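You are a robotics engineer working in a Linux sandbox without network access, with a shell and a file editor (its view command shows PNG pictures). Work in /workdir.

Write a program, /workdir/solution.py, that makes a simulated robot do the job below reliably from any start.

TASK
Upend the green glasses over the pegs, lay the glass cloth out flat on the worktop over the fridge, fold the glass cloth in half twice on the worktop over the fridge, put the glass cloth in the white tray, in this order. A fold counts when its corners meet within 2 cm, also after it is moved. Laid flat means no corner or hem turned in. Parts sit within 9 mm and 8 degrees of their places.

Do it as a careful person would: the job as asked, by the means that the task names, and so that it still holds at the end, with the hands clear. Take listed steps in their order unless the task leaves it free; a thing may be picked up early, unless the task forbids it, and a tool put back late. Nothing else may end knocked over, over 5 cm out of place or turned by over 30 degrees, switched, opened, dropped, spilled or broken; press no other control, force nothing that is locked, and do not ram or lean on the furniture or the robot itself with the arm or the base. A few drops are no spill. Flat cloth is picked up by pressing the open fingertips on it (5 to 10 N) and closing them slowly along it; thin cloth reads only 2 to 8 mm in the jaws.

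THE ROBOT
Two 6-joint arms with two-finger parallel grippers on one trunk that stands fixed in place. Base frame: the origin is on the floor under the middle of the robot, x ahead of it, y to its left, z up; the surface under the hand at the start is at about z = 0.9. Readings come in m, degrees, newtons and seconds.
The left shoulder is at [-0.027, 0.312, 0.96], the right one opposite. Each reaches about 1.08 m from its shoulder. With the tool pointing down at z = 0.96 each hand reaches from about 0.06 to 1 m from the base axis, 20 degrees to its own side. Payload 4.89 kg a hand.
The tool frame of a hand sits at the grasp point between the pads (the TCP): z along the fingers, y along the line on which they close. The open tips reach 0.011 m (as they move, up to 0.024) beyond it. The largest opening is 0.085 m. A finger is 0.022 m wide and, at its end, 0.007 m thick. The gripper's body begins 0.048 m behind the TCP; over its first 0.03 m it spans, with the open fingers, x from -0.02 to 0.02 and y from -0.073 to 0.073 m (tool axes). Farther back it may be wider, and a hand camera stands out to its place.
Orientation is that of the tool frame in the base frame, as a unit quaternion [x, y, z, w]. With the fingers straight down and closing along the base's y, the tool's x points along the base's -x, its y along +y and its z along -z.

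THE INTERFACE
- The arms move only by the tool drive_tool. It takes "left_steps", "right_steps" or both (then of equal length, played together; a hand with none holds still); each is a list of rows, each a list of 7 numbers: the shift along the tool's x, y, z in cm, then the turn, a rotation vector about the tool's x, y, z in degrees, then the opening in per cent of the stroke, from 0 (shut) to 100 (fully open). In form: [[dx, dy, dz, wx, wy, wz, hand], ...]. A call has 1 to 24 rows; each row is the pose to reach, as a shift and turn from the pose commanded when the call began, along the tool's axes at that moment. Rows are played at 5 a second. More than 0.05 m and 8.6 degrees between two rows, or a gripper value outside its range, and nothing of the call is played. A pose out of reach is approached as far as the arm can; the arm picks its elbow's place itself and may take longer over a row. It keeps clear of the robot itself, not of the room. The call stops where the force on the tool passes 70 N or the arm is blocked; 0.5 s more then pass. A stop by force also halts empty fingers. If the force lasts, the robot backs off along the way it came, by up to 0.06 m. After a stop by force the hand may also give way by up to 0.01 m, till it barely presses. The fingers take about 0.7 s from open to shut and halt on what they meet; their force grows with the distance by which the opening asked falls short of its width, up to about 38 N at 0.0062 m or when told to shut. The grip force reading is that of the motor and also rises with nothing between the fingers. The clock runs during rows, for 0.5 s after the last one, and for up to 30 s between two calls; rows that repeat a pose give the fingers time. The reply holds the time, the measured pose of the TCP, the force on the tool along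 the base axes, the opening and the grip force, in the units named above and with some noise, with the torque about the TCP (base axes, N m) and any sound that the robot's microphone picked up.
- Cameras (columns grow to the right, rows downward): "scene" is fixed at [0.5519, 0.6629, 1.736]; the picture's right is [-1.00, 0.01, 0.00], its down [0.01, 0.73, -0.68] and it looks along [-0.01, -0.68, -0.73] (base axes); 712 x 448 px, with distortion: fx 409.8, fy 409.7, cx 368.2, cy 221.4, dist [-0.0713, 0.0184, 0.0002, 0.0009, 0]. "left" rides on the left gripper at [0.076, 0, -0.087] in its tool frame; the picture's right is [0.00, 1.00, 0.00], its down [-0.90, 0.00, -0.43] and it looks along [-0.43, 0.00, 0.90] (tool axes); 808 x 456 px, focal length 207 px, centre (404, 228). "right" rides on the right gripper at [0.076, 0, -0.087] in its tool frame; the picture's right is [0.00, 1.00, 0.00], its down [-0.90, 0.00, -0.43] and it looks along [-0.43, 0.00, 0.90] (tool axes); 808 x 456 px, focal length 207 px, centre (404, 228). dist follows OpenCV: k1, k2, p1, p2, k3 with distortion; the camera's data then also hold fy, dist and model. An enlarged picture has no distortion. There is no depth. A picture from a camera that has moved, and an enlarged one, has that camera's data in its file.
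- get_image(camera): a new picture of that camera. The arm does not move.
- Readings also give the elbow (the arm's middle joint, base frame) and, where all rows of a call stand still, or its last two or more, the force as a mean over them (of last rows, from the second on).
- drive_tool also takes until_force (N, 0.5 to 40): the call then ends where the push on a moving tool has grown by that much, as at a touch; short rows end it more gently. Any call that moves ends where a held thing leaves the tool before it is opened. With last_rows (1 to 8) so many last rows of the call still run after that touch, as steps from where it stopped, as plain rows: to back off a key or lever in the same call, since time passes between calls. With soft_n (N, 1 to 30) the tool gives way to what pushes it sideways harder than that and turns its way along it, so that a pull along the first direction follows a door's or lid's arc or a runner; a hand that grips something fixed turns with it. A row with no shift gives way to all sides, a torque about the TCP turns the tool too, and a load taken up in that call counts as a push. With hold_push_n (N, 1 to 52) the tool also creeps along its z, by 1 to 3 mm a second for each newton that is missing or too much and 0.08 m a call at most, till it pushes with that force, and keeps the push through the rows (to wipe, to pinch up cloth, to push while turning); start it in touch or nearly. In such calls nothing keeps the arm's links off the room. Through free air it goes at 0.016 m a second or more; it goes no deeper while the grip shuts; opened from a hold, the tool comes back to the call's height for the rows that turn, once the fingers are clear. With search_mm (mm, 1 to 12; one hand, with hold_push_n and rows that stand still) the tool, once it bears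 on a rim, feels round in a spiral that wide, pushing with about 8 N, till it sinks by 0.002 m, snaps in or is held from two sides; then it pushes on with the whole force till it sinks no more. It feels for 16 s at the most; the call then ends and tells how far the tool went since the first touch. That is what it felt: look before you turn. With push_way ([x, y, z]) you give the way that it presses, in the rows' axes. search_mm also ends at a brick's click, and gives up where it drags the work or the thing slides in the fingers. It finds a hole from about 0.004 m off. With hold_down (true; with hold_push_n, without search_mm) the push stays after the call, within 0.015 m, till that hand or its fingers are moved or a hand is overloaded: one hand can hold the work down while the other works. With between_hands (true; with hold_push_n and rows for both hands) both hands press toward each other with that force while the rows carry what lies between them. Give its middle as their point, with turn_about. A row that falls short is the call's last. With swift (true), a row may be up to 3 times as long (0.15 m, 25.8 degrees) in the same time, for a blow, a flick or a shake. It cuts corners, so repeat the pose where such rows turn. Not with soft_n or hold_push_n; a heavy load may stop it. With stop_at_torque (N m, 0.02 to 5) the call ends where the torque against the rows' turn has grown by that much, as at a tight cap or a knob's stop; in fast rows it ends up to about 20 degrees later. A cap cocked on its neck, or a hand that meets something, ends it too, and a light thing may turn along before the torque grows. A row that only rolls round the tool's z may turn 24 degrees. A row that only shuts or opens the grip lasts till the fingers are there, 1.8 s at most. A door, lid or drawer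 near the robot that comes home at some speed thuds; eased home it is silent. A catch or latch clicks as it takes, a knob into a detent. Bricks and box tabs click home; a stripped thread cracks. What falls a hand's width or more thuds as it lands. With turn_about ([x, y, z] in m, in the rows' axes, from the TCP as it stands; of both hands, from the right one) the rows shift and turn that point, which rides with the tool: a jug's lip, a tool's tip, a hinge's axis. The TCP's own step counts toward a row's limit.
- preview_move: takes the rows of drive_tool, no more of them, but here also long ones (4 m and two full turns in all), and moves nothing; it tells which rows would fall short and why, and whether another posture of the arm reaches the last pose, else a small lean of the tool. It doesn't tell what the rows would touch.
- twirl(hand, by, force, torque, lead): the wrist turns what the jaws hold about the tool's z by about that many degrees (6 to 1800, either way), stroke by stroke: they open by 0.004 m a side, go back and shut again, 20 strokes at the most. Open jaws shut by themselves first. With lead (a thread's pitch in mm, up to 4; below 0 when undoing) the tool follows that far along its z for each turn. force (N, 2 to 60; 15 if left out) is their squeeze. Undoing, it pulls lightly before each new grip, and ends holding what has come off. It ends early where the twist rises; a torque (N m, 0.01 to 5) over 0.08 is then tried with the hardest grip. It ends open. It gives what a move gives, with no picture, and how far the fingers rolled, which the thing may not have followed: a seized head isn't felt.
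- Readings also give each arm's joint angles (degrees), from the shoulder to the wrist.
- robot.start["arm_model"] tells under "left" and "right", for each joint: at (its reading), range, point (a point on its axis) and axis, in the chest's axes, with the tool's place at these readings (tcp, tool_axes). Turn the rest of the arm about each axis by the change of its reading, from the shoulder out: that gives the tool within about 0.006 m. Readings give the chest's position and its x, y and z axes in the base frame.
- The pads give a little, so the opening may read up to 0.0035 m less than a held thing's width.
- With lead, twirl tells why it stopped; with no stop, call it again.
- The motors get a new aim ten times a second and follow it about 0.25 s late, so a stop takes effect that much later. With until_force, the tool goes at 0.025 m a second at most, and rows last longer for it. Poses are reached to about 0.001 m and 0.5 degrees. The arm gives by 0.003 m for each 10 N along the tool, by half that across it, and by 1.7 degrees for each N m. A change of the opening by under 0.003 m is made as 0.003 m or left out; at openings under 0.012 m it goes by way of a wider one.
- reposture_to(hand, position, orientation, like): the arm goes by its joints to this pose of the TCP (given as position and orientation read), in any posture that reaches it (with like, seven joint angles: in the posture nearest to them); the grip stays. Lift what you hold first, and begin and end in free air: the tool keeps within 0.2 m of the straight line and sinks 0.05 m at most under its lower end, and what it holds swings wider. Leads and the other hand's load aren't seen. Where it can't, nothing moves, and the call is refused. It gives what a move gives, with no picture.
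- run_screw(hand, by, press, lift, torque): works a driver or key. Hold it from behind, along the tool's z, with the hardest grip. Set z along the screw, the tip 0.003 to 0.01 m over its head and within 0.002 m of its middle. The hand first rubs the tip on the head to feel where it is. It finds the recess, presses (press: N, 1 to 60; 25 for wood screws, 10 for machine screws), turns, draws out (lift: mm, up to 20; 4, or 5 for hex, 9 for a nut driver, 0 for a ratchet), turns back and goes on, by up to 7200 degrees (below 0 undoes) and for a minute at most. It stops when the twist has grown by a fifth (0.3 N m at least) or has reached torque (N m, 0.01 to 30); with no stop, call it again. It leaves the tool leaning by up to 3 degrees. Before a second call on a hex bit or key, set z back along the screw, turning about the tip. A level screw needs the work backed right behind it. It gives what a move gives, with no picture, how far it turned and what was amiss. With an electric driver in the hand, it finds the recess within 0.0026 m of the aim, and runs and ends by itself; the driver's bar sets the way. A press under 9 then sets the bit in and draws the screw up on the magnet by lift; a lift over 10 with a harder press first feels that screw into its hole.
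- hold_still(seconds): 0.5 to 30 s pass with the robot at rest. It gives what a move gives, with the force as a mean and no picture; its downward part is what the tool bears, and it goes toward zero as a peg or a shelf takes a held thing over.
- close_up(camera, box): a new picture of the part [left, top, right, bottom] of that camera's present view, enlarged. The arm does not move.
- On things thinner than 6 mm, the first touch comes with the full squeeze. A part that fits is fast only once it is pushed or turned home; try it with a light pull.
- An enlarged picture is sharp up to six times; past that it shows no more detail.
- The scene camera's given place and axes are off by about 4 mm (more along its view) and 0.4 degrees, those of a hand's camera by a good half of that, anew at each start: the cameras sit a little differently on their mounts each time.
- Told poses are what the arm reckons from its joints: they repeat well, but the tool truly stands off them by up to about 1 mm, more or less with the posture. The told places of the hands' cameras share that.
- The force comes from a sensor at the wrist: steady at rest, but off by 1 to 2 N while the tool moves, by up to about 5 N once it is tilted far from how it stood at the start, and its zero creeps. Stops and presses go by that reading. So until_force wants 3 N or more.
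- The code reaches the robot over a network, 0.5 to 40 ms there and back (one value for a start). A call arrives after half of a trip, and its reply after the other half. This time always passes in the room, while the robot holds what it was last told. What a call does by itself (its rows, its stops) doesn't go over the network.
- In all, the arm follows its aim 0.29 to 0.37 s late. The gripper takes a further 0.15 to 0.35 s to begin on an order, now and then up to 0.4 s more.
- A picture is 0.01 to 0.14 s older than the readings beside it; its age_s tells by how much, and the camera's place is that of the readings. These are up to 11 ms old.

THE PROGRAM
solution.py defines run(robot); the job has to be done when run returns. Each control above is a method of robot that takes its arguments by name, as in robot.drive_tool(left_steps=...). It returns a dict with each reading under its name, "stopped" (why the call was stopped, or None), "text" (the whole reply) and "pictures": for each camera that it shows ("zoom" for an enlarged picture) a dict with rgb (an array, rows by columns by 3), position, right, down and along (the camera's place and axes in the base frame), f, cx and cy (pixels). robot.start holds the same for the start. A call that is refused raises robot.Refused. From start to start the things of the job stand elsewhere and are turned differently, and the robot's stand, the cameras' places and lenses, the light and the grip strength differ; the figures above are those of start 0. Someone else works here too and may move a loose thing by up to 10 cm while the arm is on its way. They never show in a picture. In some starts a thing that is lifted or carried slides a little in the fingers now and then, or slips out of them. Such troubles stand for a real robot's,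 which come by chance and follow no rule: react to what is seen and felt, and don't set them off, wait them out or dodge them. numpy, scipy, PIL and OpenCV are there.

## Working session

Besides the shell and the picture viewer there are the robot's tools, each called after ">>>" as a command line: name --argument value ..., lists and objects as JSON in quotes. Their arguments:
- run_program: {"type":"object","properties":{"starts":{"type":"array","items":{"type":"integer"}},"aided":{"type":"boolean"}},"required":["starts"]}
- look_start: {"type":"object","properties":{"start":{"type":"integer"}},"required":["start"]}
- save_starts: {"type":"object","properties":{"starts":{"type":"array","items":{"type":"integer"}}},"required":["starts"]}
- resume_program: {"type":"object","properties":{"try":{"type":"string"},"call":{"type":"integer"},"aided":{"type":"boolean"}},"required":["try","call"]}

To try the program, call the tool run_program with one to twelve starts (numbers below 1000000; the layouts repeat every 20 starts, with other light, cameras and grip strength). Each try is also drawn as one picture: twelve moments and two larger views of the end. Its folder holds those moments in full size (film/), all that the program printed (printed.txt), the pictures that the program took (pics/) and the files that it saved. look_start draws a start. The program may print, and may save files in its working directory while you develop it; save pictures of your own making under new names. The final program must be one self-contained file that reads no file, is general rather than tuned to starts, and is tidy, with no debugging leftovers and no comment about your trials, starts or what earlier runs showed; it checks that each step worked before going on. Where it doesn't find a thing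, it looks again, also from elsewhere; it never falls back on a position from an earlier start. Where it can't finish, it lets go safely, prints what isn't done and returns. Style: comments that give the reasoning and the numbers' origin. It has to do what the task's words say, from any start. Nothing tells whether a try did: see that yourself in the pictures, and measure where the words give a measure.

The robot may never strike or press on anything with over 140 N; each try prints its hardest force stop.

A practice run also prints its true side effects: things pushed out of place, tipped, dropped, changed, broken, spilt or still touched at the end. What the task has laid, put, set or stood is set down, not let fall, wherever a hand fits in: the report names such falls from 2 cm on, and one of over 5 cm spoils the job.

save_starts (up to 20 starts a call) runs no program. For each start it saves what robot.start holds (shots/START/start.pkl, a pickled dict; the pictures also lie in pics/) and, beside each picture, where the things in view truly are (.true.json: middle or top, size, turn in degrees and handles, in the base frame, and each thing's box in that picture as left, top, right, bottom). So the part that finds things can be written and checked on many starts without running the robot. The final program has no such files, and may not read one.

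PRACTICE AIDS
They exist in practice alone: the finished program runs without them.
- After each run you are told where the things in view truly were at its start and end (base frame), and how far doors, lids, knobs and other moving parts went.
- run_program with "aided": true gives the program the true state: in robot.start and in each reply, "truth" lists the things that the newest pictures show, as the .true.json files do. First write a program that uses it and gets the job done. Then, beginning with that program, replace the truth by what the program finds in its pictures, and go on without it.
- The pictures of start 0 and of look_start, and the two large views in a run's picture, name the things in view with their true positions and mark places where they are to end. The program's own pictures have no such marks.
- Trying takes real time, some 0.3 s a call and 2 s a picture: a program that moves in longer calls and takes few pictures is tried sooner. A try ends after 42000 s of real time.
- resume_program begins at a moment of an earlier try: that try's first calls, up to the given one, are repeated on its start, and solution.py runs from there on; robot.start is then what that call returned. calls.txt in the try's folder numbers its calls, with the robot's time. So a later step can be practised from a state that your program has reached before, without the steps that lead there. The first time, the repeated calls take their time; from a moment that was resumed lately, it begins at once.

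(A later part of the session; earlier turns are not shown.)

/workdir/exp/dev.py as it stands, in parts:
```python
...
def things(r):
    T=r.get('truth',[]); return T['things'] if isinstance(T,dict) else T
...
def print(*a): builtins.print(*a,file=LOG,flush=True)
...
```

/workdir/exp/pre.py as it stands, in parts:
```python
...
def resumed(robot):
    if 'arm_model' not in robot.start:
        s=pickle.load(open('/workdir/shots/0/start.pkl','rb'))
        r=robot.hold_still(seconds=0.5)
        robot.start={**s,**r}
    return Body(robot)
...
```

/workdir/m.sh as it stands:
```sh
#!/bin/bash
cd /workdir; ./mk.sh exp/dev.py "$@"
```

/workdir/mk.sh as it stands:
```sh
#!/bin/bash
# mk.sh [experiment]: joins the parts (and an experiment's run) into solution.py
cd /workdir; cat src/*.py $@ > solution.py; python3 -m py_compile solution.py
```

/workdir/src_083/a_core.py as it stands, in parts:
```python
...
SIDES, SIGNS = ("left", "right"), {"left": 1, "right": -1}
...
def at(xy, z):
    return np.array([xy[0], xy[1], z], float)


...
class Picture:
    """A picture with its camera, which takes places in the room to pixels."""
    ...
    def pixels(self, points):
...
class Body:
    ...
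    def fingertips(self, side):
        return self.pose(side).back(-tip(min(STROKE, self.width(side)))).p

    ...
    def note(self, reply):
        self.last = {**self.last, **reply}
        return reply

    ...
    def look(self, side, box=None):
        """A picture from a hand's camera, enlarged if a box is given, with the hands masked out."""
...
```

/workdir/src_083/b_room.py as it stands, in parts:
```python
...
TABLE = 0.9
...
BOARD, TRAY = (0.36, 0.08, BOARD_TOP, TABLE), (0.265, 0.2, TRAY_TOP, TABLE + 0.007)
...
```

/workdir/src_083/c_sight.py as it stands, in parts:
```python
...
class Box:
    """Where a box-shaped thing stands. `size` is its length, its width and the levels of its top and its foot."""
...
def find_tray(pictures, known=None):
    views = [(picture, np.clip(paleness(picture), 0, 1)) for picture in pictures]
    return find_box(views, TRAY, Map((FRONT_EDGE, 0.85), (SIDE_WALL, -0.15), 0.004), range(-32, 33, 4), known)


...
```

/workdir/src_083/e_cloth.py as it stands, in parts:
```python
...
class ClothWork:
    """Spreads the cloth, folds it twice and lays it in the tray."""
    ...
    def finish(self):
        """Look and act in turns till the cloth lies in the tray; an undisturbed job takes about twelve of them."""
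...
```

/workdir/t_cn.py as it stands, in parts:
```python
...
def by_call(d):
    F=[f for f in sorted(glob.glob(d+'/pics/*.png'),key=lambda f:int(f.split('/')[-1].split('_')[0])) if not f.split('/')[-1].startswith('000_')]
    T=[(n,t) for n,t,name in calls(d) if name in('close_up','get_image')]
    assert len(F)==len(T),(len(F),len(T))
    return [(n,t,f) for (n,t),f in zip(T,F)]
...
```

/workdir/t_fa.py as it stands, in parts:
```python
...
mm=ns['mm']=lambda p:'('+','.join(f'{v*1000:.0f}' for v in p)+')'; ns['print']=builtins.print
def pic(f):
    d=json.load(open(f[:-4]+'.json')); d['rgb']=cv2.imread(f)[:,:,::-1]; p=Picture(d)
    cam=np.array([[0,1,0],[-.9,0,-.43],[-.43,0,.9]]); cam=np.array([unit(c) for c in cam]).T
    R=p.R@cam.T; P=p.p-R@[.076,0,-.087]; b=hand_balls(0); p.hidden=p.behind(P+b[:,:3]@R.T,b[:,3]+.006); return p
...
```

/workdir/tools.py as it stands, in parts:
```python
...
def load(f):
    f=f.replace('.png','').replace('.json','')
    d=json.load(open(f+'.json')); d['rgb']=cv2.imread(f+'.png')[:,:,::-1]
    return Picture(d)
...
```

```bash
cd /workdir && cat src/e_cloth.py | sed -n 330,760p
```

```text
        # A corner that slips out on the way down still leaves the cloth spread enough to go on from.
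        self.body.go(step=0.03, **by_side(self.draping(hem, hem.half)))
        dev(self.body, "laid")  # dev
        self.last_held = [self.body.fingertips(side)[:2] for side in SIDES]
        self.let_go()
        return True

    @staticmethod
    def trail(side, yaw):
        """The ways on which one hand lifts the cloth clear and lays it out along the worktop; the other waits.

        To reach as high as its diagonal is long, the hand has to lean.
        """
        sign, other = SIGNS[side], SIDES[side == "left"]
        R = down(wrapped(180 * round((yaw + 90 * sign) / 180) - 90 * sign))
        stations = (0.47, 0.0, 0.33, 20), (0.47, -0.21, 0.55, 55), (0.47, -0.11, 0.47, 45), (0.5, 0.3, 0.007, 0)
        way = [fingertips_at(at((x, sign * y), TABLE + up), spin(X, -sign * lean) @ R) for x, y, up, lean in stations]
        return {side: way, other: [WAITING[other]]}

    def lay_trail(self, side):
        ways = self.trail(side, bearing(-self.body.aim[side].R[:, 0]))
        self.body.go(**{other: way for other, way in ways.items() if other != side})
        self.body.go(**{side: ways[side]})
        self.last_held, self.trails = [self.body.fingertips(side)[:2]], self.trails + 1
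        self.work_jaws([side], np.linspace(0.012, 0.045, 5))

    def draw_out(self, sheet):
        """Lift a heap by one place and trail it out. The tail is always a corner, so it is taken by that next."""
        odds, head = self.places(sheet), self.last_held[0] if self.trails else sheet.middle
        places = sorted(odds, key=lambda place: -odds[place] - 3 * norm(place.p - head))
        self.just = None
        for place, side, flip in itertools.product(places, SIDES, (0, 180)):
            yaw = wrapped(grip_yaw(place, True) + flip)
            ways, lift = self.trail(side, yaw), fingertips_at(at(place.p, TABLE + 0.15), down(yaw))
            ways[side][:0] = self.approach(place, yaw)[::3] + [lift]
            if self.body.room(ways, BUNCH[1], self.posts) > 0.012:
                self.body.go(**{other: way for other, way in ways.items() if other != side})
                self.pinch({side: place}, {side: yaw})
                self.body.go(**{side: lift})
                return self.lay_trail(side)
        self.slide(sheet)

    def put_down(self):
        """After a mishap: lay down whatever the hands still hold, and let go."""
        body = self.body
        body.note(body.robot.hold_still(seconds=0.5))
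        holding = [side for side in SIDES if self.holds(side)]
        if any(body.fingertips(side)[2] > TABLE + 0.03 or body.fingertips(side)[1] < -0.33 for side in holding):
            middle = np.mean([body.fingertips(side) for side in SIDES], 0)
            shifts = rising(middle, 0.3), np.array([0.5, 0.03, TABLE + 0.33]) - middle
            body.play(body.tracks({side: [body.aim[side].shifted(shift) for shift in shifts] for side in SIDES}))
            body.jaws(**{side: 0.03 for side in SIDES if side != holding[0]})
            self.lay_trail(holding[0])
        body.jaws(**{side: max(body.opening[side], 0.03) for side in SIDES})

    def draw_in(self, sheet):
        """Draw cloth that hangs over the front edge back onto the worktop, by its far end: pushed, it would ruck up."""
        place = np.maximum(sheet.far_hold(), (FRONT_EDGE + 0.055, SIDE_WALL))
        side = "left" if place[1] > 0 else "right"
        self.shove({side: (place, -90 * SIGNS[side])}, place, [(place + (0.06, 0), 0)])

    def iron(self, sheet):
        """Press by the far hem, push all the rest over the front edge and draw it back.

        Pleats and turned-in corners drop open as they hang. The hands press throughout: on its own, a
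        cloth that overhangs by half slides off.
        """
        far = {"left": sheet.ends[3].p, "right": sheet.ends[2].p}
        x, y = (0.67, HANGING[1]) if norm(far["left"] - far["right"]) > 0.35 else (0.78, 0.1)
        self.shove_hem(far, -0.08, [(FRONT_EDGE + 0.145, y)] * 2 + [(x, y)])
        self.just, self.ironings, self.ironed = "ironed", self.ironings + 1, self.ironed + 1

    def pull_square(self, sheet):
        """Draw the shorter diagonal out. The weave keeps a slant, and a slanted cloth's corners cannot all meet.

        The first 4 mm of a pull only make the cloth taut; then each millimetre of slant takes 0.65 mm.
        """
        self.slant = self.slant or sheet.slant()
        ends = (sheet.ends[0], sheet.ends[2]) if sheet.slant() > 0 else (sheet.ends[3], sheet.ends[1])
        pull = (0.004 + 0.65 * min(abs(sheet.slant()), 0.02)) / 2 * at(unit(ends[0].p - ends[1].p), 0)
        self.press({side: (end.p + 0.075 * end.inward, sheet.yaw - 90 * SIGNS[side]) for side, end in zip(SIDES, ends)})
        shares = np.minimum(np.arange(1, 10) / 6, 1)
        self.rub({side: [self.body.aim[side].shifted(sign * share * pull) for share in shares]
                  for side, sign in SIGNS.items()})
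        self.lift_off(SIDES)

    def flatten(self, sheet):
        """One step toward a cloth that lies flat with a long hem in front."""
        self.pulled, self.slant = 0, 0.0
        if sheet.middle[1] < -0.15 or sheet.outline[:, 1].min() < -0.33:
            self.slide(sheet)
        elif min(sheet.sides) > 0.12 and (self.just == "draped" and sheet.share > 0.5
                                          or sheet.overhangs and sheet.share > 0.75):
            self.iron(sheet)
        elif sheet.overhangs:
            self.draw_in(sheet)
        elif sheet.share > (0.83 if self.just == "turned" else 0.86) and self.ironed < 3:
            # Each ironing leaves out the far hem, so the cloth is turned by two quarters before the next;
            # that ruffles it by up to 3 % of its area.
            if sheet.width > sheet.depth and self.just != "ironed":
                self.iron(sheet)
            else:
                self.turn(sheet, -90, 0.1)
        elif (self.spread(self.neighbours(sheet))
              or (self.trails > 1 or sheet.share > 0.55) and self.spread(self.far_ends(sheet))):
            # A large flap under the cloth is only freed by hanging it afresh.
            self.just, self.ironed, self.trails = "draped", 0, 0
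        else:
            self.draw_out(sheet)

    # Shoving

    def press(self, presses):
        """Let the open hands sink on the cloth till they bear on it; presses holds each one's place and yaw."""
        body = self.body
        if min(xy[0] for xy, _ in presses.values()) < FRONT_EDGE + 0.05:
            raise Trouble("a finger would miss the worktop")
        body.opening.update(dict.fromkeys(presses, STROKE))
        body.go(**{side: [fingertips_at(at(xy, TABLE + up), down(yaw), STROKE) for up in (0.07, 0.014)]
                   for side, (xy, yaw) in presses.items()})
        for _ in range(3):
            self.work_jaws(presses, [STROKE] * 6, SHOVE_PUSH)
            if all(body.force(side)[2] > SHOVE_PUSH / 2 for side in presses):
                return
        raise Trouble("the fingers do not reach the cloth")

    def rub(self, ways):
        tracks = {side: [(pose, STROKE) for pose in way] for side, way in ways.items()}
        stopped = self.body.play(tracks, hold_push_n=SHOVE_PUSH)
        if stopped:
            raise Trouble(stopped)

    def lift_off(self, sides):
        dev(self.body, "shoved")  # dev
        self.body.go(**{side: self.body.aim[side].shifted(0.07 * Z) for side in sides})

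    def shove(self, presses, pivot, way):
        """Press open fingertips on the cloth and slide it: its layers cling together better than to the wood.

        `way` lists where the cloth's point `pivot` goes, and its turn there.
        """
        def hands(place, turn):
            R, levels = spin(Z, turn), {side: self.body.fingertips(side)[2] for side in presses}
            return {side: fingertips_at(at(place, levels[side]) + R @ at(xy - pivot, 0), R @ down(yaw), STROKE)
                    for side, (xy, yaw) in presses.items()}

        self.press(presses)
        steps = [np.r_[pivot, 0.0]]
        for place, turn in way:
            change = np.r_[place, turn] - steps[-1]
            count = math.ceil(max(norm(change[:2]) / 0.012, abs(change[2]) / (10 - 2.5 * len(presses)), 2))
            steps += list(steps[-1] + np.linspace(0, change, count + 1)[1:])
        for part in np.array_split(steps[1:] + steps[-1:], math.ceil(len(steps) / 24)):
            self.rub(by_side([hands(step[:2], step[2]) for step in part]))
        self.lift_off(presses)

    def shove_hem(self, ends, ahead, goals):
        """Press this far ahead of the hem between the two ends, and slide its middle to the goals, square."""
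        middle, across = (ends["left"] + ends["right"]) / 2, ends["left"] - ends["right"]
        line, half = bearing(across), norm(across) / 2
        inside = middle + ahead * heading(line - 90)[:2]
        if half > 0.13:
            arm = (half - 0.06) * unit(across)
            presses = {side: (inside + sign * arm, line + 90 + 90 * sign) for side, sign in SIGNS.items()}
        else:
            presses = {"left": (inside, line - 90)}
            self.body.go(right=ASIDE)
        self.shove(presses, middle, [(goal, wrapped(90 - line)) for goal in goals])

    def jut(self, ends, goal, leans, line):
        """Shove the near hem's middle to a goal over the worktop's edge; gives its ends and the cameras' x errors."""
        body, half = self.body, norm(ends["left"] - ends["right"]) / 2
        for _ in range(3):
            way = goal - (ends["left"] + ends["right"]) / 2
            self.shove_hem(ends, 0.09, [goal + SHOVE_LAG[self.layers] * unit(way)])
            over, arm = at((FRONT_EDGE + 0.005, goal[1]), TABLE + 0.08), (half - GRIP_INSIDE) * Y
            body.go(**{side: fingertips_at(over + sign * arm, down(-90 * sign, max(leans[side], 0)), STROKE)
                       for side, sign in SIGNS.items()})
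            seen = {side: find_overhang(body.look(side, [204, 60, 604, 286]), goal + (0, sign * half), sign, line)
                    for side, sign in SIGNS.items()}
            if None in seen.values():
                raise Trouble("the hem does not lie over the worktop's edge")
            ends, errors = [{side: seen[side][i] for side in SIDES} for i in (0, 1)]
            dev(body, f"edge {mm(errors.values())} {mm(ends['left'])} {mm(ends['right'])}")  # dev
            if all(-0.012 < x < 0.005 and abs(abs(y) - half) < 0.02 for x, y in (end - goal for end in ends.values())):
                break
        return ends, errors

    # Folding

    def scoop(self, ends, leans, at_corners):
        """Take the jutting hem by its faces at both ends; None if the jaws have missed a layer.

        A drooping corner is apt to be tucked in from below. So unless `at_corners`, a wide hem is lifted farther in,
        and followed outward with the fingertips over the worktop, where the hem cannot drop behind them.
        """
        body = self.body
        grips = {side: np.array([GRIP_X, ends[side][1] - sign * GRIP_INSIDE]) for side, sign in SIGNS.items()}
        hem = Hem(grips, {"left": -180, "right": 0}, leans)
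        axes = {side: pose.R for side, pose in hem.poses(hem.middle, 0, tilt=SCOOP_TILT).items()}
        inward = 0.045 if hem.half > 0.15 else 0.0
        start = 0.0 if at_corners else inward

        def fingers(ahead, up, inside=0.0, opening=STROKE):
            return {side: lower_finger_at(at(grips[side] + (ahead, -sign * inside), TABLE + up), axes[side], opening)
                    for side, sign in SIGNS.items()}

        # The lower fingers sink in front of the hem, go under it, and rise 2 mm off the worktop's front face.
        body.go(**by_side([fingers(-0.035, 0.025, inward), fingers(-0.035, -0.01, inward)]))
        body.go(step=0.012, **by_side([fingers(-0.025, -0.031, start), fingers(0.002, -0.031, start)]))
        outward = [fingers(0.009, 0.006, start), fingers(0.009, 0.006)] if start else []
        body.go(step=0.006, **by_side([fingers(0.002, 0.003, start), *outward, fingers(0, 0.004)]))
        openings = [*np.arange(STROKE - 0.008, 0.012, -0.008), 0, 0, 0]
        body.play({side: [(fingers(0, 0.004, 0, opening)[side], opening) for opening in openings] for side in SIDES})
        dev(body, "scooped")  # dev
        if self.holds_all_layers():
            return hem
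        self.leave_hem(hem)
        return None

    def holds_all_layers(self):
        return min(map(self.body.width, SIDES)) > THINNEST[self.layers]

    def leave_hem(self, hem):
        """Let go at the worktop's edge. The hands come upright as they rise, to keep the right elbow off the wall."""
        self.body.jaws(left=STROKE, right=STROKE)
        self.body.go(**hem.poses(hem.middle + (0.08, 0), 0.1))

    def lay_back(self, hem):
        self.body.go(step=0.015, **hem.poses(hem.middle, 0.008, tilt=SCOOP_TILT))
        self.leave_hem(hem)

    def take_hem(self, sheet, y, leans):
        """Shove the near hem over the worktop's edge at y, take it and draw it taut; also gives what `jut` gives.

        Of several layers, one that is missed ends short and has to jut farther; a single one would only droop more.
        """
        ends, line = sheet.near_ends(), RED_LINE[self.layers] and sheet.red_line(RED_LINE[self.layers])
        print("   line", line)  # dev
        for misses in range(3):
            self.body.opening.update(left=STROKE, right=STROKE)
            overhang = OVERHANG[self.layers] + 0.004 * misses * (self.layers > 1)
            ends, errors = self.jut(ends, np.array([FRONT_EDGE - overhang, y]), leans, line)
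            hem = self.scoop(ends, leans, misses == 1)
            if hem:
                self.carry([hem.poses(hem.middle + (0.015, 0), 0.04, tilt=20)], 0.02)
                self.stretch(hem, hem.middle + (0.015, 0), 0.04, 2 * hem.half + 0.06, 20)
                # The layers bulge in the jaws till they are taut; only now can they be counted for sure.
                if self.holds_all_layers():
                    return hem, ends, errors
                say("   lays back", self.layers, *map(self.body.width, SIDES))  # dev
                self.lay_back(hem)
        raise Trouble("the jaws do not get all the cloth's layers")

    def slip_out(self, opening, by):
        """Open with the lower finger at rest, and draw it out from under the hem: `by` is ahead, outward and up."""
        body = self.body
        lower = {side: body.aim[side].back(-tip(0)) for side in SIDES}
        body.play({side: [(lower_finger_at(pose.p, pose.R, opening), opening)] * 3 for side, pose in lower.items()})
        body.go(step=0.008, **{side: body.aim[side].shifted(np.multiply(by, (1, SIGNS[side], 1))) for side in SIDES})
        body.go(**{side: body.aim[side].shifted(0.08 * Z) for side in SIDES})

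    def fold(self, sheet):
        """Bring the near hem over the top onto the far one."""
        body, layers, width, half = self.body, self.layers, sheet.width, sheet.depth / 2
        # A wide hem has to lie about the robot's middle, for the elbows' sake.
        leans = dict.fromkeys(SIDES, -8 if width > 0.35 else 0 if width > 0.2 else 12)
        hem, ends, errors = self.take_hem(sheet, 0.085 - 0.16 * width, leans)
        if layers == 1 and self.reversals < 2 and max(map(body.width, SIDES)) > DOUBLED:
            self.ironed, self.kinked = 0, True
            self.lay_back(hem)
            raise Trouble("a corner is doubled over in the jaws")
        # The hands go round the crease-to-be, each on a spoke as long as the upper half that is not in its
        # jaws. With the crease drawn back to x = 0.37, they end in reach.
        crease, line = np.array([0.37, hem.middle[1]]), 90.0
        spokes = {side: half + BEND[layers] - (GRIP_X - ends[side][0]) for side in SIDES}

        def over(ahead, up, tilt, short=0.0, height=0.0):
            forward = heading(line - 90)
            return {side: pose.shifted(spokes[side] * (ahead * forward + up * Z) - short * forward)
                    for side, pose in hem.poses(crease, height, line, tilt).items()}

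        self.carry([over(-0.78, 0.49, 0)], 0.015)
        dev(body, "drawn")  # dev
        self.carry([over(-0.38, 0.735, 4), over(0.04, 1, 0)], 0.02)
        lying = {}
        for side, sign in SIGNS.items():
            guess = Corner(crease + (0.93 * half, sign * width / 2), -135 * sign)
            lying[side] = (self.sharpened(guess, [body.look_at(side, guess.p)], 0.06)
                           or self.sharpened(guess, [body.look(side)], 0.1))
        if None in lying.values():
            raise Trouble("the far corners are not in sight")
        left, right = [lying[side].p - (errors[side], 0) for side in SIDES]
        line, across = bearing(left - right), unit(left - right)
        if layers == 1:
            # The weave keeps some 7 mm of slant. Chasing it in full would twist the lower half round; left as it
            # is, it makes the upper layer short at one end, which the second fold makes up for.
            aside = (left + right - 2 * crease) / 2 @ across
            self.short_end = 1 if self.slant + aside > 0 else -1
            aside = -0.4 * aside - 0.003 * self.short_end
        else:
            # The loose corners show where the side is; at the other side the first crease's roll blurs it.
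            aside = self.short_end * (norm(left - right) / 2 - GRIP_INSIDE - hem.half + 0.002)
        print("   aside", round(1000 * aside), self.short_end)  # dev
        crease = (left + right) / 2 - half * heading(line - 90)[:2] + aside * across
        dev(body, "apex")  # dev
        short = RUN_ON[layers]
        self.carry([over(0.32, 0.7, -15), over(1, 0, -35, short + 0.005, 0.04)], 0.02)
        # The first crease is a roll up to 15 mm high; a finger that brushes it drags the layers along.
        low, roll = over(1, 0, -45, short, 0.009 + 0.003 * layers), SIDES[self.short_end > 0]
        self.carry([{**low, roll: low[roll].shifted(0.012 * (layers - 1) * Z)}], 0.01)
        dev(body, "down")  # dev
        self.slip_out(0.024, (0.012, 0.038, 0.008))
        dev(body, "released")  # dev

    def turn(self, sheet, degrees, y):
        """Turn the cloth on the worktop, by a quarter or a half, so that it ends square and clear of the front edge."""
        half, axis = max(sheet.sides) / 2, sheet.yaw + (90 if sheet.width > sheet.depth else 0)
        self.just = "turned"
        if half > 0.14:
            # The left hand takes the end that is on the left before the turn, or will be after it.
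            arm = (half - 0.065) * heading(axis if sheet.width > sheet.depth else axis + 180)[:2]
            presses = {side: (sheet.middle + sign * arm, axis - 180 * (degrees > 0)) for side, sign in SIGNS.items()}
        else:
            presses = {"left": (sheet.middle, axis - 90)}
            self.body.go(right=ASIDE)
        self.shove(presses, sheet.middle, [((max(FRONT_EDGE + half + 0.025, 0.45), y), degrees - sheet.yaw)])

    # Into the tray

    def put_in_tray(self, sheet):
        """Carry the packet by the edge with its loose corners, and lay it in from the tray's far end.

        The wall is right beside the tray, so both hands lean away from it.
        """
        hem, ends, _ = self.take_hem(sheet, -0.06, {"left": 24, "right": 0})
        body, bite = self.body, GRIP_X - ends["right"][0]
        free = max(sheet.sides) - bite

        def over(ahead, up, tilt):
            # Let go, the packet's end unbends and so runs on by 13 mm.
            place = self.tray.middle + (ahead + (bite - free) / 2 + 0.013, 0.008) @ self.tray.axes
            return hem.poses(place, up, 90 + self.tray.yaw, tilt)

        self.carry([hem.poses(hem.middle + (0.05, 0), 0.13, tilt=15),
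                    hem.poses(hem.middle + (0.15, -0.03), free + 0.06, tilt=15)])
        dev(body, "hanging")  # dev
        hem.leans = {"left": 40, "right": -27}
        self.carry([hem.poses((0.52, -0.27), free + 0.06, tilt=25)])
        self.tray = find_tray([body.look("right")], self.tray)
        print("   tray", mm(self.tray.middle))  # dev
        self.carry([over(free + 0.045, free + 0.05, 45)])
        dev(body, "over")  # dev
        # The hands sink while its tail drags over the far rim: gone slack, it would buckle under the fingers.
        self.carry([over(free + 0.045, free + 0.02, 45), over(0.088, 0.062, 38)], 0.02)
        dev(body, "sinking")  # dev
        # Drawn along low down for the last 5 cm, it ends where the hands do, wherever it touched down.
        self.carry([over(0.05, 0.035, 30), over(0.003, 0.025, 20)], 0.01)
        dev(body, "laid")  # dev
        self.slip_out(0.03, (-0.018, 0, 0.016))
        body.go(left=[body.aim["left"].shifted([0, 0.2, 0.1]), Pose([0.45, 0.15, 1.2], down())])
        body.go(right=Pose([0.5, -0.4, 1.15], down(60)))
        dev(body, "end")  # dev

    def lies_in_tray(self):
        self.body.go(right=OVER_TRAY)
        picture = self.body.look("right", [164, 20, 644, 291])
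        self.tray = find_tray([picture], self.tray)
        return self.tray is not None and cloth_in(self.tray, picture)

    def step(self, sheet):
        """Do the next thing that the cloth's state calls for; True once it lies in the tray."""
        wide = sheet.width > sheet.depth
        if self.layers > 1 and sheet.overhangs:
            self.draw_in(sheet)
        elif self.layers > 1 and not sheet.is_folded(self.layers):
            say("fold spoilt", self.layers, mm(sheet.sides), round(sheet.area / 0.1408, 3))  # dev
            self.layers, self.ironed, self.facing = 1, 0, False
            print("== flat")  # dev
        elif self.layers == 1 and not (wide and sheet.is_flat(self.ironings)):
            self.flatten(sheet)
        elif self.layers == 1 and not self.pulled and self.reversals < 2 and (self.kinked or self.curls_up(sheet)):
            # A kinked corner flops over when it is scooped up; under the fold it does no harm.
            say("   reversed")  # dev
            self.reversals, self.kinked, self.ironed = self.reversals + 1, False, 0
            self.turn(sheet, -90, 0.1)
        elif self.layers == 1 and self.pulled < 2 and abs(sheet.slant()) > 0.005:
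            self.pulled += 1
            self.pull_square(sheet)
        elif self.layers == 2 and wide:
            # The end where the upper layer is short comes to the front: inside the bend that layer gains 9 mm.
            self.turn(sheet, 90 * self.short_end, 0.06 + 0.02 * (self.short_end > 0))
        elif self.layers < 4:
            print("== fold%d" % self.layers)  # dev
            self.fold(sheet)
            self.layers *= 2
        elif wide or not self.facing:
            print("== tray")  # dev
            # The loose corners lie at the far side after the fold.
            self.turn(sheet, 90 if wide else 180, -0.03)
            self.facing = True
        else:
            self.put_in_tray(sheet)
            return self.lies_in_tray()
        return False

    def finish(self):
        """Look and act in turns till the cloth lies in the tray; an undisturbed job takes about twelve of them."""
        for _ in range(TURNS):
            try:
                sheet = self.survey()
                if sheet is None:
                    break
                if self.step(sheet):
                    return
            except Trouble as trouble:
                print("Going on with the cloth, though %s." % trouble)
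                say("   mishap", str(trouble)[:50], round(self.body.last["time"]))  # dev
                self.just = None
                self.put_down()
        else:
            raise Trouble("the cloth does not come right")
        if self.layers < 4 or not self.lies_in_tray():
            raise Trouble("the cloth or the tray is not in sight")
```

```bash
cd /workdir && cat t_last.py t_cp.py exp/e51.py; python t_last.py 'runs/083_*' "(-1,)" 400; tail -32 runs/083_start176/calls.txt | cut -c1-110
```

```text
# the k-th last pictures of each start of a run
from t_cn import *
ims=[]; w=int(sys.argv[3]) if len(sys.argv)>3 else 350
for d in sorted(glob.glob(sys.argv[1])):
    P=by_call(d)
    if 'Done' not in open(d+'/printed.txt').read(): continue
    for k in eval(sys.argv[2]):
        n,t,f=P[k]; im=cv2.resize(cv2.imread(f),(w,round(w*456/808)),interpolation=cv2.INTER_AREA); cv2.putText(im,f"{d[-3:]} c{n}",(3,14),0,.5,(0,255,255),1); ims.append(im)
cv2.imwrite('v/a.png',grid(ims))
from t_cn import *
d=glob.glob(f'runs/{int(sys.argv[1]):03d}_start{sys.argv[2]}')[0]; P=by_call(d); sel=eval(sys.argv[3]); w=int(sys.argv[4]) if len(sys.argv)>4 else 466
ims=[]
for n,t,f in P:
    if n in sel:
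        im=cv2.resize(cv2.imread(f),(w,round(w*456/808)),interpolation=cv2.INTER_AREA); cv2.putText(im,f"c{n} {t:.0f}s",(3,14),0,.5,(0,255,255),1); ims.append(im)
cv2.imwrite('v/a.png',grid(ims))

def run(robot):
    b=resumed(robot); b.opening.update(left=0.0,right=0.0); ims=[]
    t=[t for t in things(b.last) if t['name']=='white tray'][0]
    W=ClothWork(b,Box(TRAY,*t['centre'][:2],t['yaw']),[]); W.layers=4
    hem=Hem({s:b.pose(s).back(-tip(0)).p[:2] for s in SIDES},{"left": -180, "right": 0},{"left": 40, "right": -27})
    free=np.mean([b.pose(s).back(-tip(0)).p[2] for s in SIDES])-TABLE-.06; bite=.026
    say('free',free,'half',hem.half)
    def over(ahead, up, tilt):
        place = W.tray.middle + (ahead + (bite - free) / 2 + 0.013, 0.008) @ W.tray.axes
        return hem.poses(place, up, 90 + W.tray.yaw, tilt)
    def shot(n):
        dev(b,n); say(n,b.force('left').round(1),b.force('right').round(1),*[mm(t['centre']) for t in things(b.last) if t['name']=='glass cloth'])
        p=Picture(b.last['pictures']['scene']); u,v=p.pixels(at(W.tray.middle+(.03,0),TABLE+.1))
        ims.append(cv2.resize(b.look('scene',[u-80,v-50,u+80,v+50]).rgb[:,:,::-1],(400,250)))
        ims.append(cv2.resize(b.look('right',[204,100,604,326]).rgb[:,:,::-1],(442,250)))
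    for i,(ahead,up,tilt,step) in enumerate(PATH(free)):
        W.carry([over(ahead,up,tilt)],step); i>1 and shot(f'p{i}')
    W.slip_out(0.03, (-0.018, 0, 0.016)); shot('end')
    cv2.imwrite('film_a.png',np.vstack([np.hstack(ims[k:k+2]) for k in range(0,len(ims),2)]))
    builtins.print(*[l for l in open('log.txt') if ' end ' in l])
PATH=lambda f:[(f+.045,f+.05,45,.03),(f+.045,f+.02,45,.02),(.088,.062,38,.02),(.05,.036,30,.01),(.003,.027,20,.01)]
283 575.7 s drive_tool
284 576.8 s drive_tool
285 581.8 s drive_tool
286 581.8 s close_up
287 581.8 s close_up
288 584.3 s drive_tool
289 587.6 s drive_tool
290 589.5 s drive_tool
291 592.2 s drive_tool
292 593.5 s drive_tool
293 597.0 s drive_tool
294 597.0 s close_up
295 597.0 s close_up
296 599.1 s drive_tool
297 601.0 s drive_tool
298 603.3 s drive_tool
299 607.1 s drive_tool
300 609.3 s drive_tool
301 610.4 s drive_tool
302 613.2 s drive_tool
303 615.5 s drive_tool
304 615.5 s get_image
305 618.2 s drive_tool
306 621.5 s drive_tool
307 624.4 s drive_tool
308 625.7 s drive_tool
309 627.4 s drive_tool
310 628.9 s drive_tool
311 634.0 s drive_tool
312 636.0 s drive_tool
313 638.5 s drive_tool
314 638.5 s close_up
```

View /workdir/v/a.png

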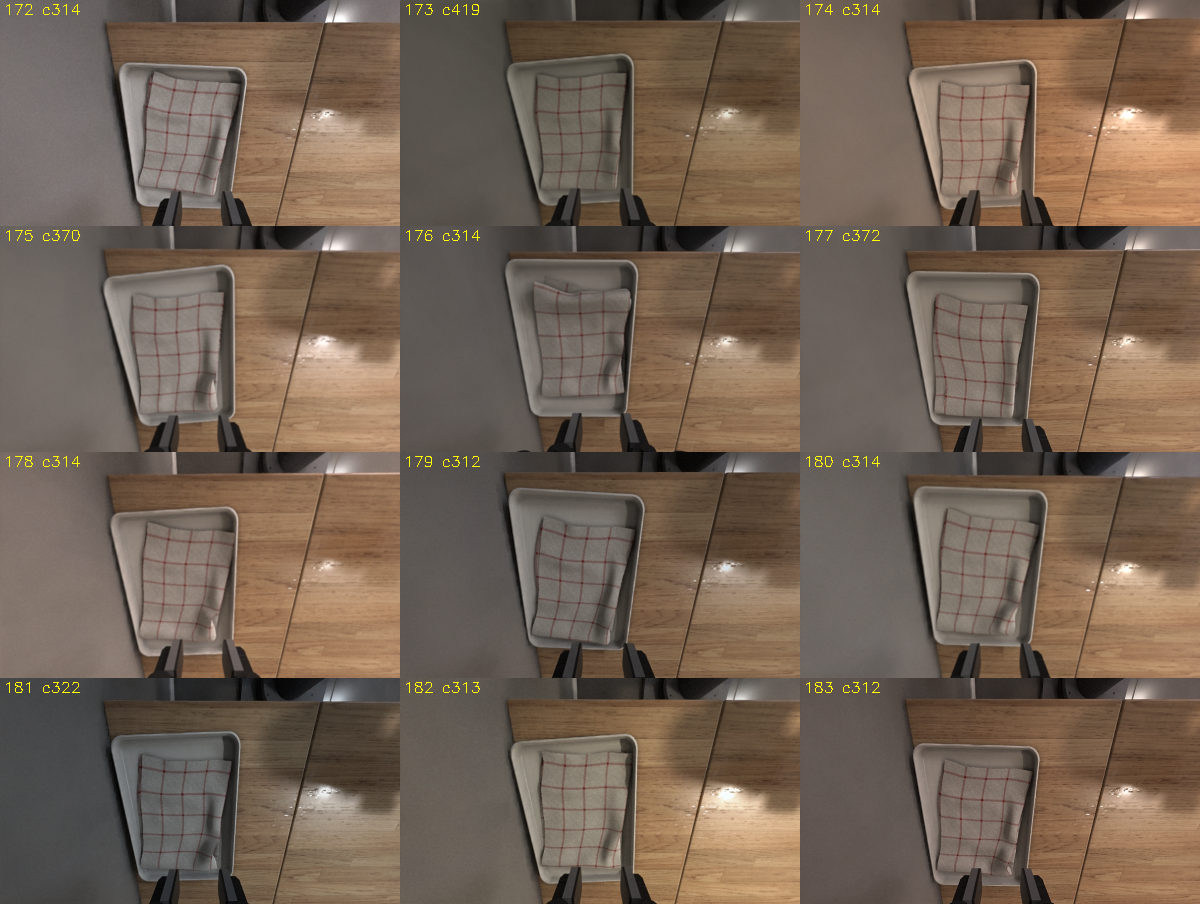

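```bash
cd /workdir && cat > t_tz.py <<'E'
from t_fa import *
import glob
for d in sorted(glob.glob(sys.argv[1])):
    s=int(d.split('start')[1])%20
    T=[t for c in ('scene','right') for t in json.load(open(f'shots/{s}/pics/000_{c}.true.json'))['things'] if t['name']=='white tray'][0]
    f=d+'/pics/000_right.png'; j=json.load(open(f[:-4]+'.json')); j['rgb']=cv2.imread(f)[:,:,::-1]
    t0=find_tray([Picture(j)]); P=by_call(d); t1=find_tray([pic(P[-2][2])]); t2=find_tray([pic(P[-1][2])]); t3=find_tray([pic(P[-5][2])])
    builtins.print(d[-3:],*[(mm(t.middle-T['centre'][:2]),round(t.yaw-T['yaw'],1)) if t else None for t in (t0,t3,t1,t2)])
E
python t_tz.py 'runs/083_*'; python t_cp.py 83 176 "(286,287,294,295,304,314)" 600
```

```text
172 ('(-2,1)', np.float64(-0.2)) ('(-2,13)', np.float64(-0.1)) ('(-2,-1)', np.float64(-0.1)) ('(-2,-0)', np.float64(-0.1))
173 ('(-3,1)', np.float64(0.1)) ('(-4,11)', np.float64(0.3)) ('(1,-1)', np.float64(-0.1)) ('(-2,0)', np.float64(0.1))
174 ('(-2,3)', np.float64(0.6)) ('(-1,10)', np.float64(1.5)) ('(-2,-0)', np.float64(0.4)) ('(-2,3)', np.float64(0.6))
175 ('(-2,-1)', np.float64(0.2)) ('(-2,7)', np.float64(0.7)) ('(3,1)', np.float64(0.7)) ('(-1,-2)', np.float64(0.3))
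176 ('(-0,4)', np.float64(-0.7)) ('(1,19)', np.float64(-0.4)) ('(3,2)', np.float64(-0.4)) ('(2,2)', np.float64(-0.7))
177 ('(1,4)', np.float64(0.0)) ('(3,17)', np.float64(-0.2)) ('(-1,4)', np.float64(-0.2)) ('(2,4)', np.float64(0.1))
178 ('(-4,5)', np.float64(0.3)) ('(-4,17)', np.float64(0.2)) ('(-2,2)', np.float64(0.1)) ('(-3,4)', np.float64(0.3))
179 ('(-4,3)', np.float64(0.0)) ('(-2,13)', np.float64(0.9)) ('(-6,0)', np.float64(0.1)) ('(-4,3)', np.float64(0.3))
180 ('(1,2)', np.float64(-0.3)) ('(3,2)', np.float64(-0.1)) ('(1,-11)', np.float64(0.1)) ('(1,1)', np.float64(-0.3))
181 ('(-1,-0)', np.float64(0.1)) ('(0,-1)', np.float64(-0.0)) ('(3,1)', np.float64(-0.0)) ('(1,-1)', np.float64(-0.1))
182 ('(-2,1)', np.float64(-0.4)) ('(-1,0)', np.float64(-0.4)) ('(-1,-1)', np.float64(-0.2)) ('(-2,0)', np.float64(-0.3))
183 ('(-1,2)', np.float64(-0.3)) ('(0,16)', np.float64(-0.4)) ('(0,-1)', np.float64(-0.1)) ('(0,1)', np.float64(-0.2))
```

View /workdir/v/a.png

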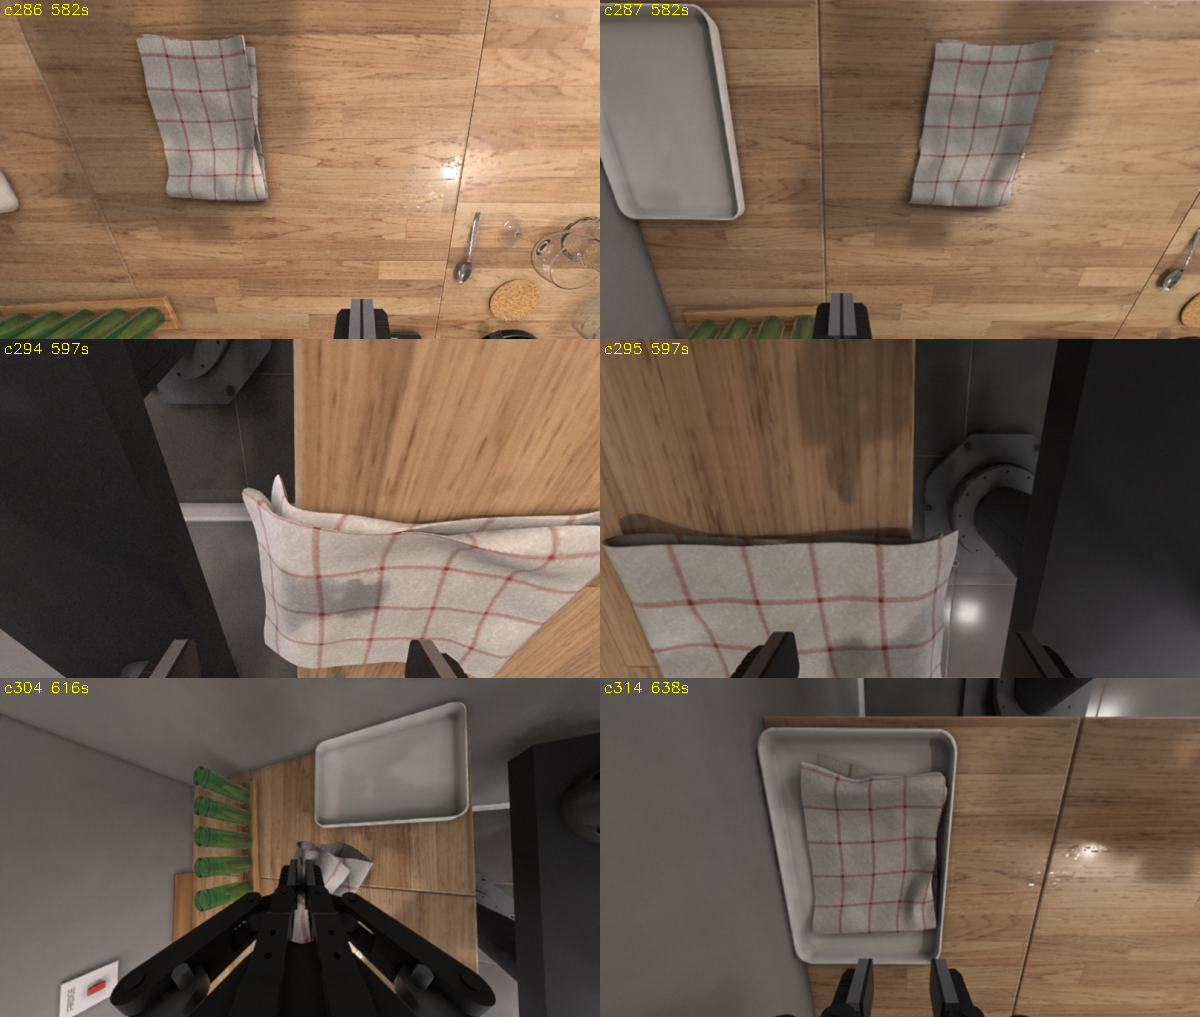

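```bash
cd /workdir && cat > exp/e53.py <<'E'

def run(robot):
    global dev
    b=resumed(robot); ims=[]
    t=[t for t in things(b.last) if t['name']=='white tray'][0]
    W=ClothWork(b,Box(TRAY,*(np.array(t['centre'][:2])+(0,.003)),t['yaw']),[]); W.layers=4; W.facing=True
    old=dev
    def dev(b,n='',crops=()):
        old(b,n)
        if n in ('scooped','sinking','laid','end'):
            for s in SIDES: ims.append(cv2.resize(b.look(s,[254,130,554,300]).rgb[:,:,::-1],(442,250)))
            p=Picture(b.note(b.robot.get_image(camera='scene'))['pictures']['scene']); u,v=p.pixels(at(W.tray.middle-(.03,0),TABLE+.04) if n!='scooped' else b.fingertips('left'))
            ims.append(cv2.resize(b.look('scene',[u-60,v-37,u+60,v+37]).rgb[:,:,::-1],(400,250)))
    W.finish()
    cv2.imwrite('film_a.png',np.vstack([np.hstack(ims[k:k+3]) for k in range(0,len(ims),3)]))
    builtins.print(*[l[:190] for l in open('log.txt') if not l.startswith('   S')])
E
./m.sh exp/e53.py; python - <<'E'
import sys; sys.argv=['x']
from t_cn import *
print([(n,f[-9:]) for n,t,f in by_call('runs/083_start182')][-24:])
E
```

```text
[(219, '_zoom.png'), (220, '_zoom.png'), (229, '_left.png'), (230, '_zoom.png'), (231, 'right.png'), (232, '_zoom.png'), (239, '_zoom.png'), (240, '_zoom.png'), (247, '_zoom.png'), (248, '_zoom.png'), (255, '_zoom.png'), (256, '_zoom.png'), (265, '_left.png'), (266, '_zoom.png'), (267, 'right.png'), (268, '_zoom.png'), (275, '_zoom.png'), (276, '_zoom.png'), (285, '_zoom.png'), (286, '_zoom.png'), (293, '_zoom.png'), (294, '_zoom.png'), (303, 'right.png'), (313, '_zoom.png')]
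```

>>> resume_program --try "083_start176" --call 284 --aided true

```text
start 176: the program ran to its end; ended at 639 s after 56 calls; force stops 0; side effects: none; picture: runs/084_start176/film.png
truly, at the start (base frame, m): peg board middle [0.807, -0.375, 0.947], turned -86.0 degrees; green juice glass middle [0.65, -0.182, 0.97], turned -96.0 degrees; green juice glass middle [0.664, -0.256, 0.97], turned -93.0 degrees; green juice glass middle [0.689, -0.348, 0.97], turned -69.0 degrees; green juice glass middle [0.679, -0.447, 0.97], turned -98.0 degrees; green juice glass middle [0.675, -0.534, 0.97], turned -64.0 degrees; glass cloth middle [0.473, -0.271, 0.916], its own corners [[0.364, -0.347, 0.901], [0.594, -0.361, 0.903], [0.588, -0.199, 0.901], [0.357, -0.215, 0.901]], 28% lying open; worktop over the fridge top [0.57, 0.06, 0.9], turned -90.0 degrees; cloth tray top [0.448, -0.496, 0.904], turned 0.0 degrees; white tray middle [0.448, -0.496, 0.915], turned 0.0 degrees
truly, at the end (base frame, m): peg board middle [0.807, -0.375, 0.947], turned -86.0 degrees; green juice glass middle [0.799, -0.23, 0.986], turned -84.0 degrees; green juice glass middle [0.815, -0.509, 0.986], turned 155.0 degrees; green juice glass middle [0.803, -0.302, 0.986], turned 168.0 degrees; green juice glass middle [0.805, -0.371, 0.986], turned -142.0 degrees; green juice glass middle [0.81, -0.44, 0.986], turned 84.0 degrees; glass cloth middle [0.442, -0.48, 0.913], its own corners [[0.33, -0.546, 0.905], [0.337, -0.549, 0.906], [0.336, -0.554, 0.907], [0.445, -0.483, 0.906]], 24% lying open; worktop over the fridge top [0.57, 0.06, 0.9], turned -90.0 degrees; cloth tray top [0.448, -0.496, 0.904], turned 0.0 degrees; white tray middle [0.448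, -0.496, 0.915], turned 0.0 degrees; small wine glass middle [0.62, 0.495, 0.976], turned -90.0 degrees
truly, parts that move: kitchen scale tare button slides from 0 (shut) to 2 (open) mm: -0 at the start, -0 to -0 on the way, -0 at the end; fridge wall switch turns from 0 (shut) to 14 (open) degrees: -0 at the start, -0 to -0 on the way, -0 at the end; kettle switch turns from 0 (shut) to 14 (open) degrees: 0 at the start, 0 to 0 on the way, 0 at the end
582 survey L(571,210,336)w0.0 R(560,-230,326)w0.0 T 0.27 (341,-97,2) (346,-95,4) (346,-102,5) (343,-98,1) G 2 7 all 8
    line None
 593 shoved L(357,-61,3)w86.1 R(450,-299,289)w85.2 T 0.25 (276,-138,-28) (272,-136,-17) (269,-144,-12) (277,-138,-29) G 1 10 all 20
    over 0.14 0.26 -8
    over 0.2 0.27 2
 598 edge (-1,0) (268,13) (268,-143) L(301,-1,76)w84.9 R(303,-118,80)w85.2 T 0.25 (277,-138,-29) (272,-137,-18) (269,-144,-13) (278,-139,-30) G 2 9 all 20
 608 scooped L(294,-10,6)w8.7 R(295,-120,6)w6.0 T 0.23 (289,-137,-8) (286,-136,15) (282,-143,20) (291,-126,-44) G 38 9 all 67
    span 0.106 [ 0.2 -1.3 -1.3] [-0.6  3.7  0.2]
 613 hanging L(445,-41,242)w6.9 R(446,-147,242)w4.8 T 0.07 (440,-163,229) (441,-163,254) (439,-171,260) (409,-102,162) G 96 10 all 124
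    tray (448,-493)
 618 over L(612,-431,232)w6.9 R(613,-537,232)w4.8 T 0.09 (605,-555,223) (599,-546,244) (592,-549,250) (579,-502,151) G 93 10 all 110
 622 sinking L(471,-432,62)w6.9 R(472,-538,61)w4.8 T 0.2 (463,-555,53) (460,-546,75) (453,-549,82) (474,-489,5) G 82 10 all 100
 624 laid L(386,-432,26)w6.9 R(386,-537,25)w4.8 T 0.2 (377,-556,20) (378,-546,42) (375,-549,51) (443,-484,6) G 99 10 all 104
 636 end L(451,151,275)w30.0 R(502,-400,225)w29.7 T 0.24 (330,-546,5) (337,-549,6) (336,-554,7) (445,-483,6) D 10 127
    in tray 0.87 0.0
```

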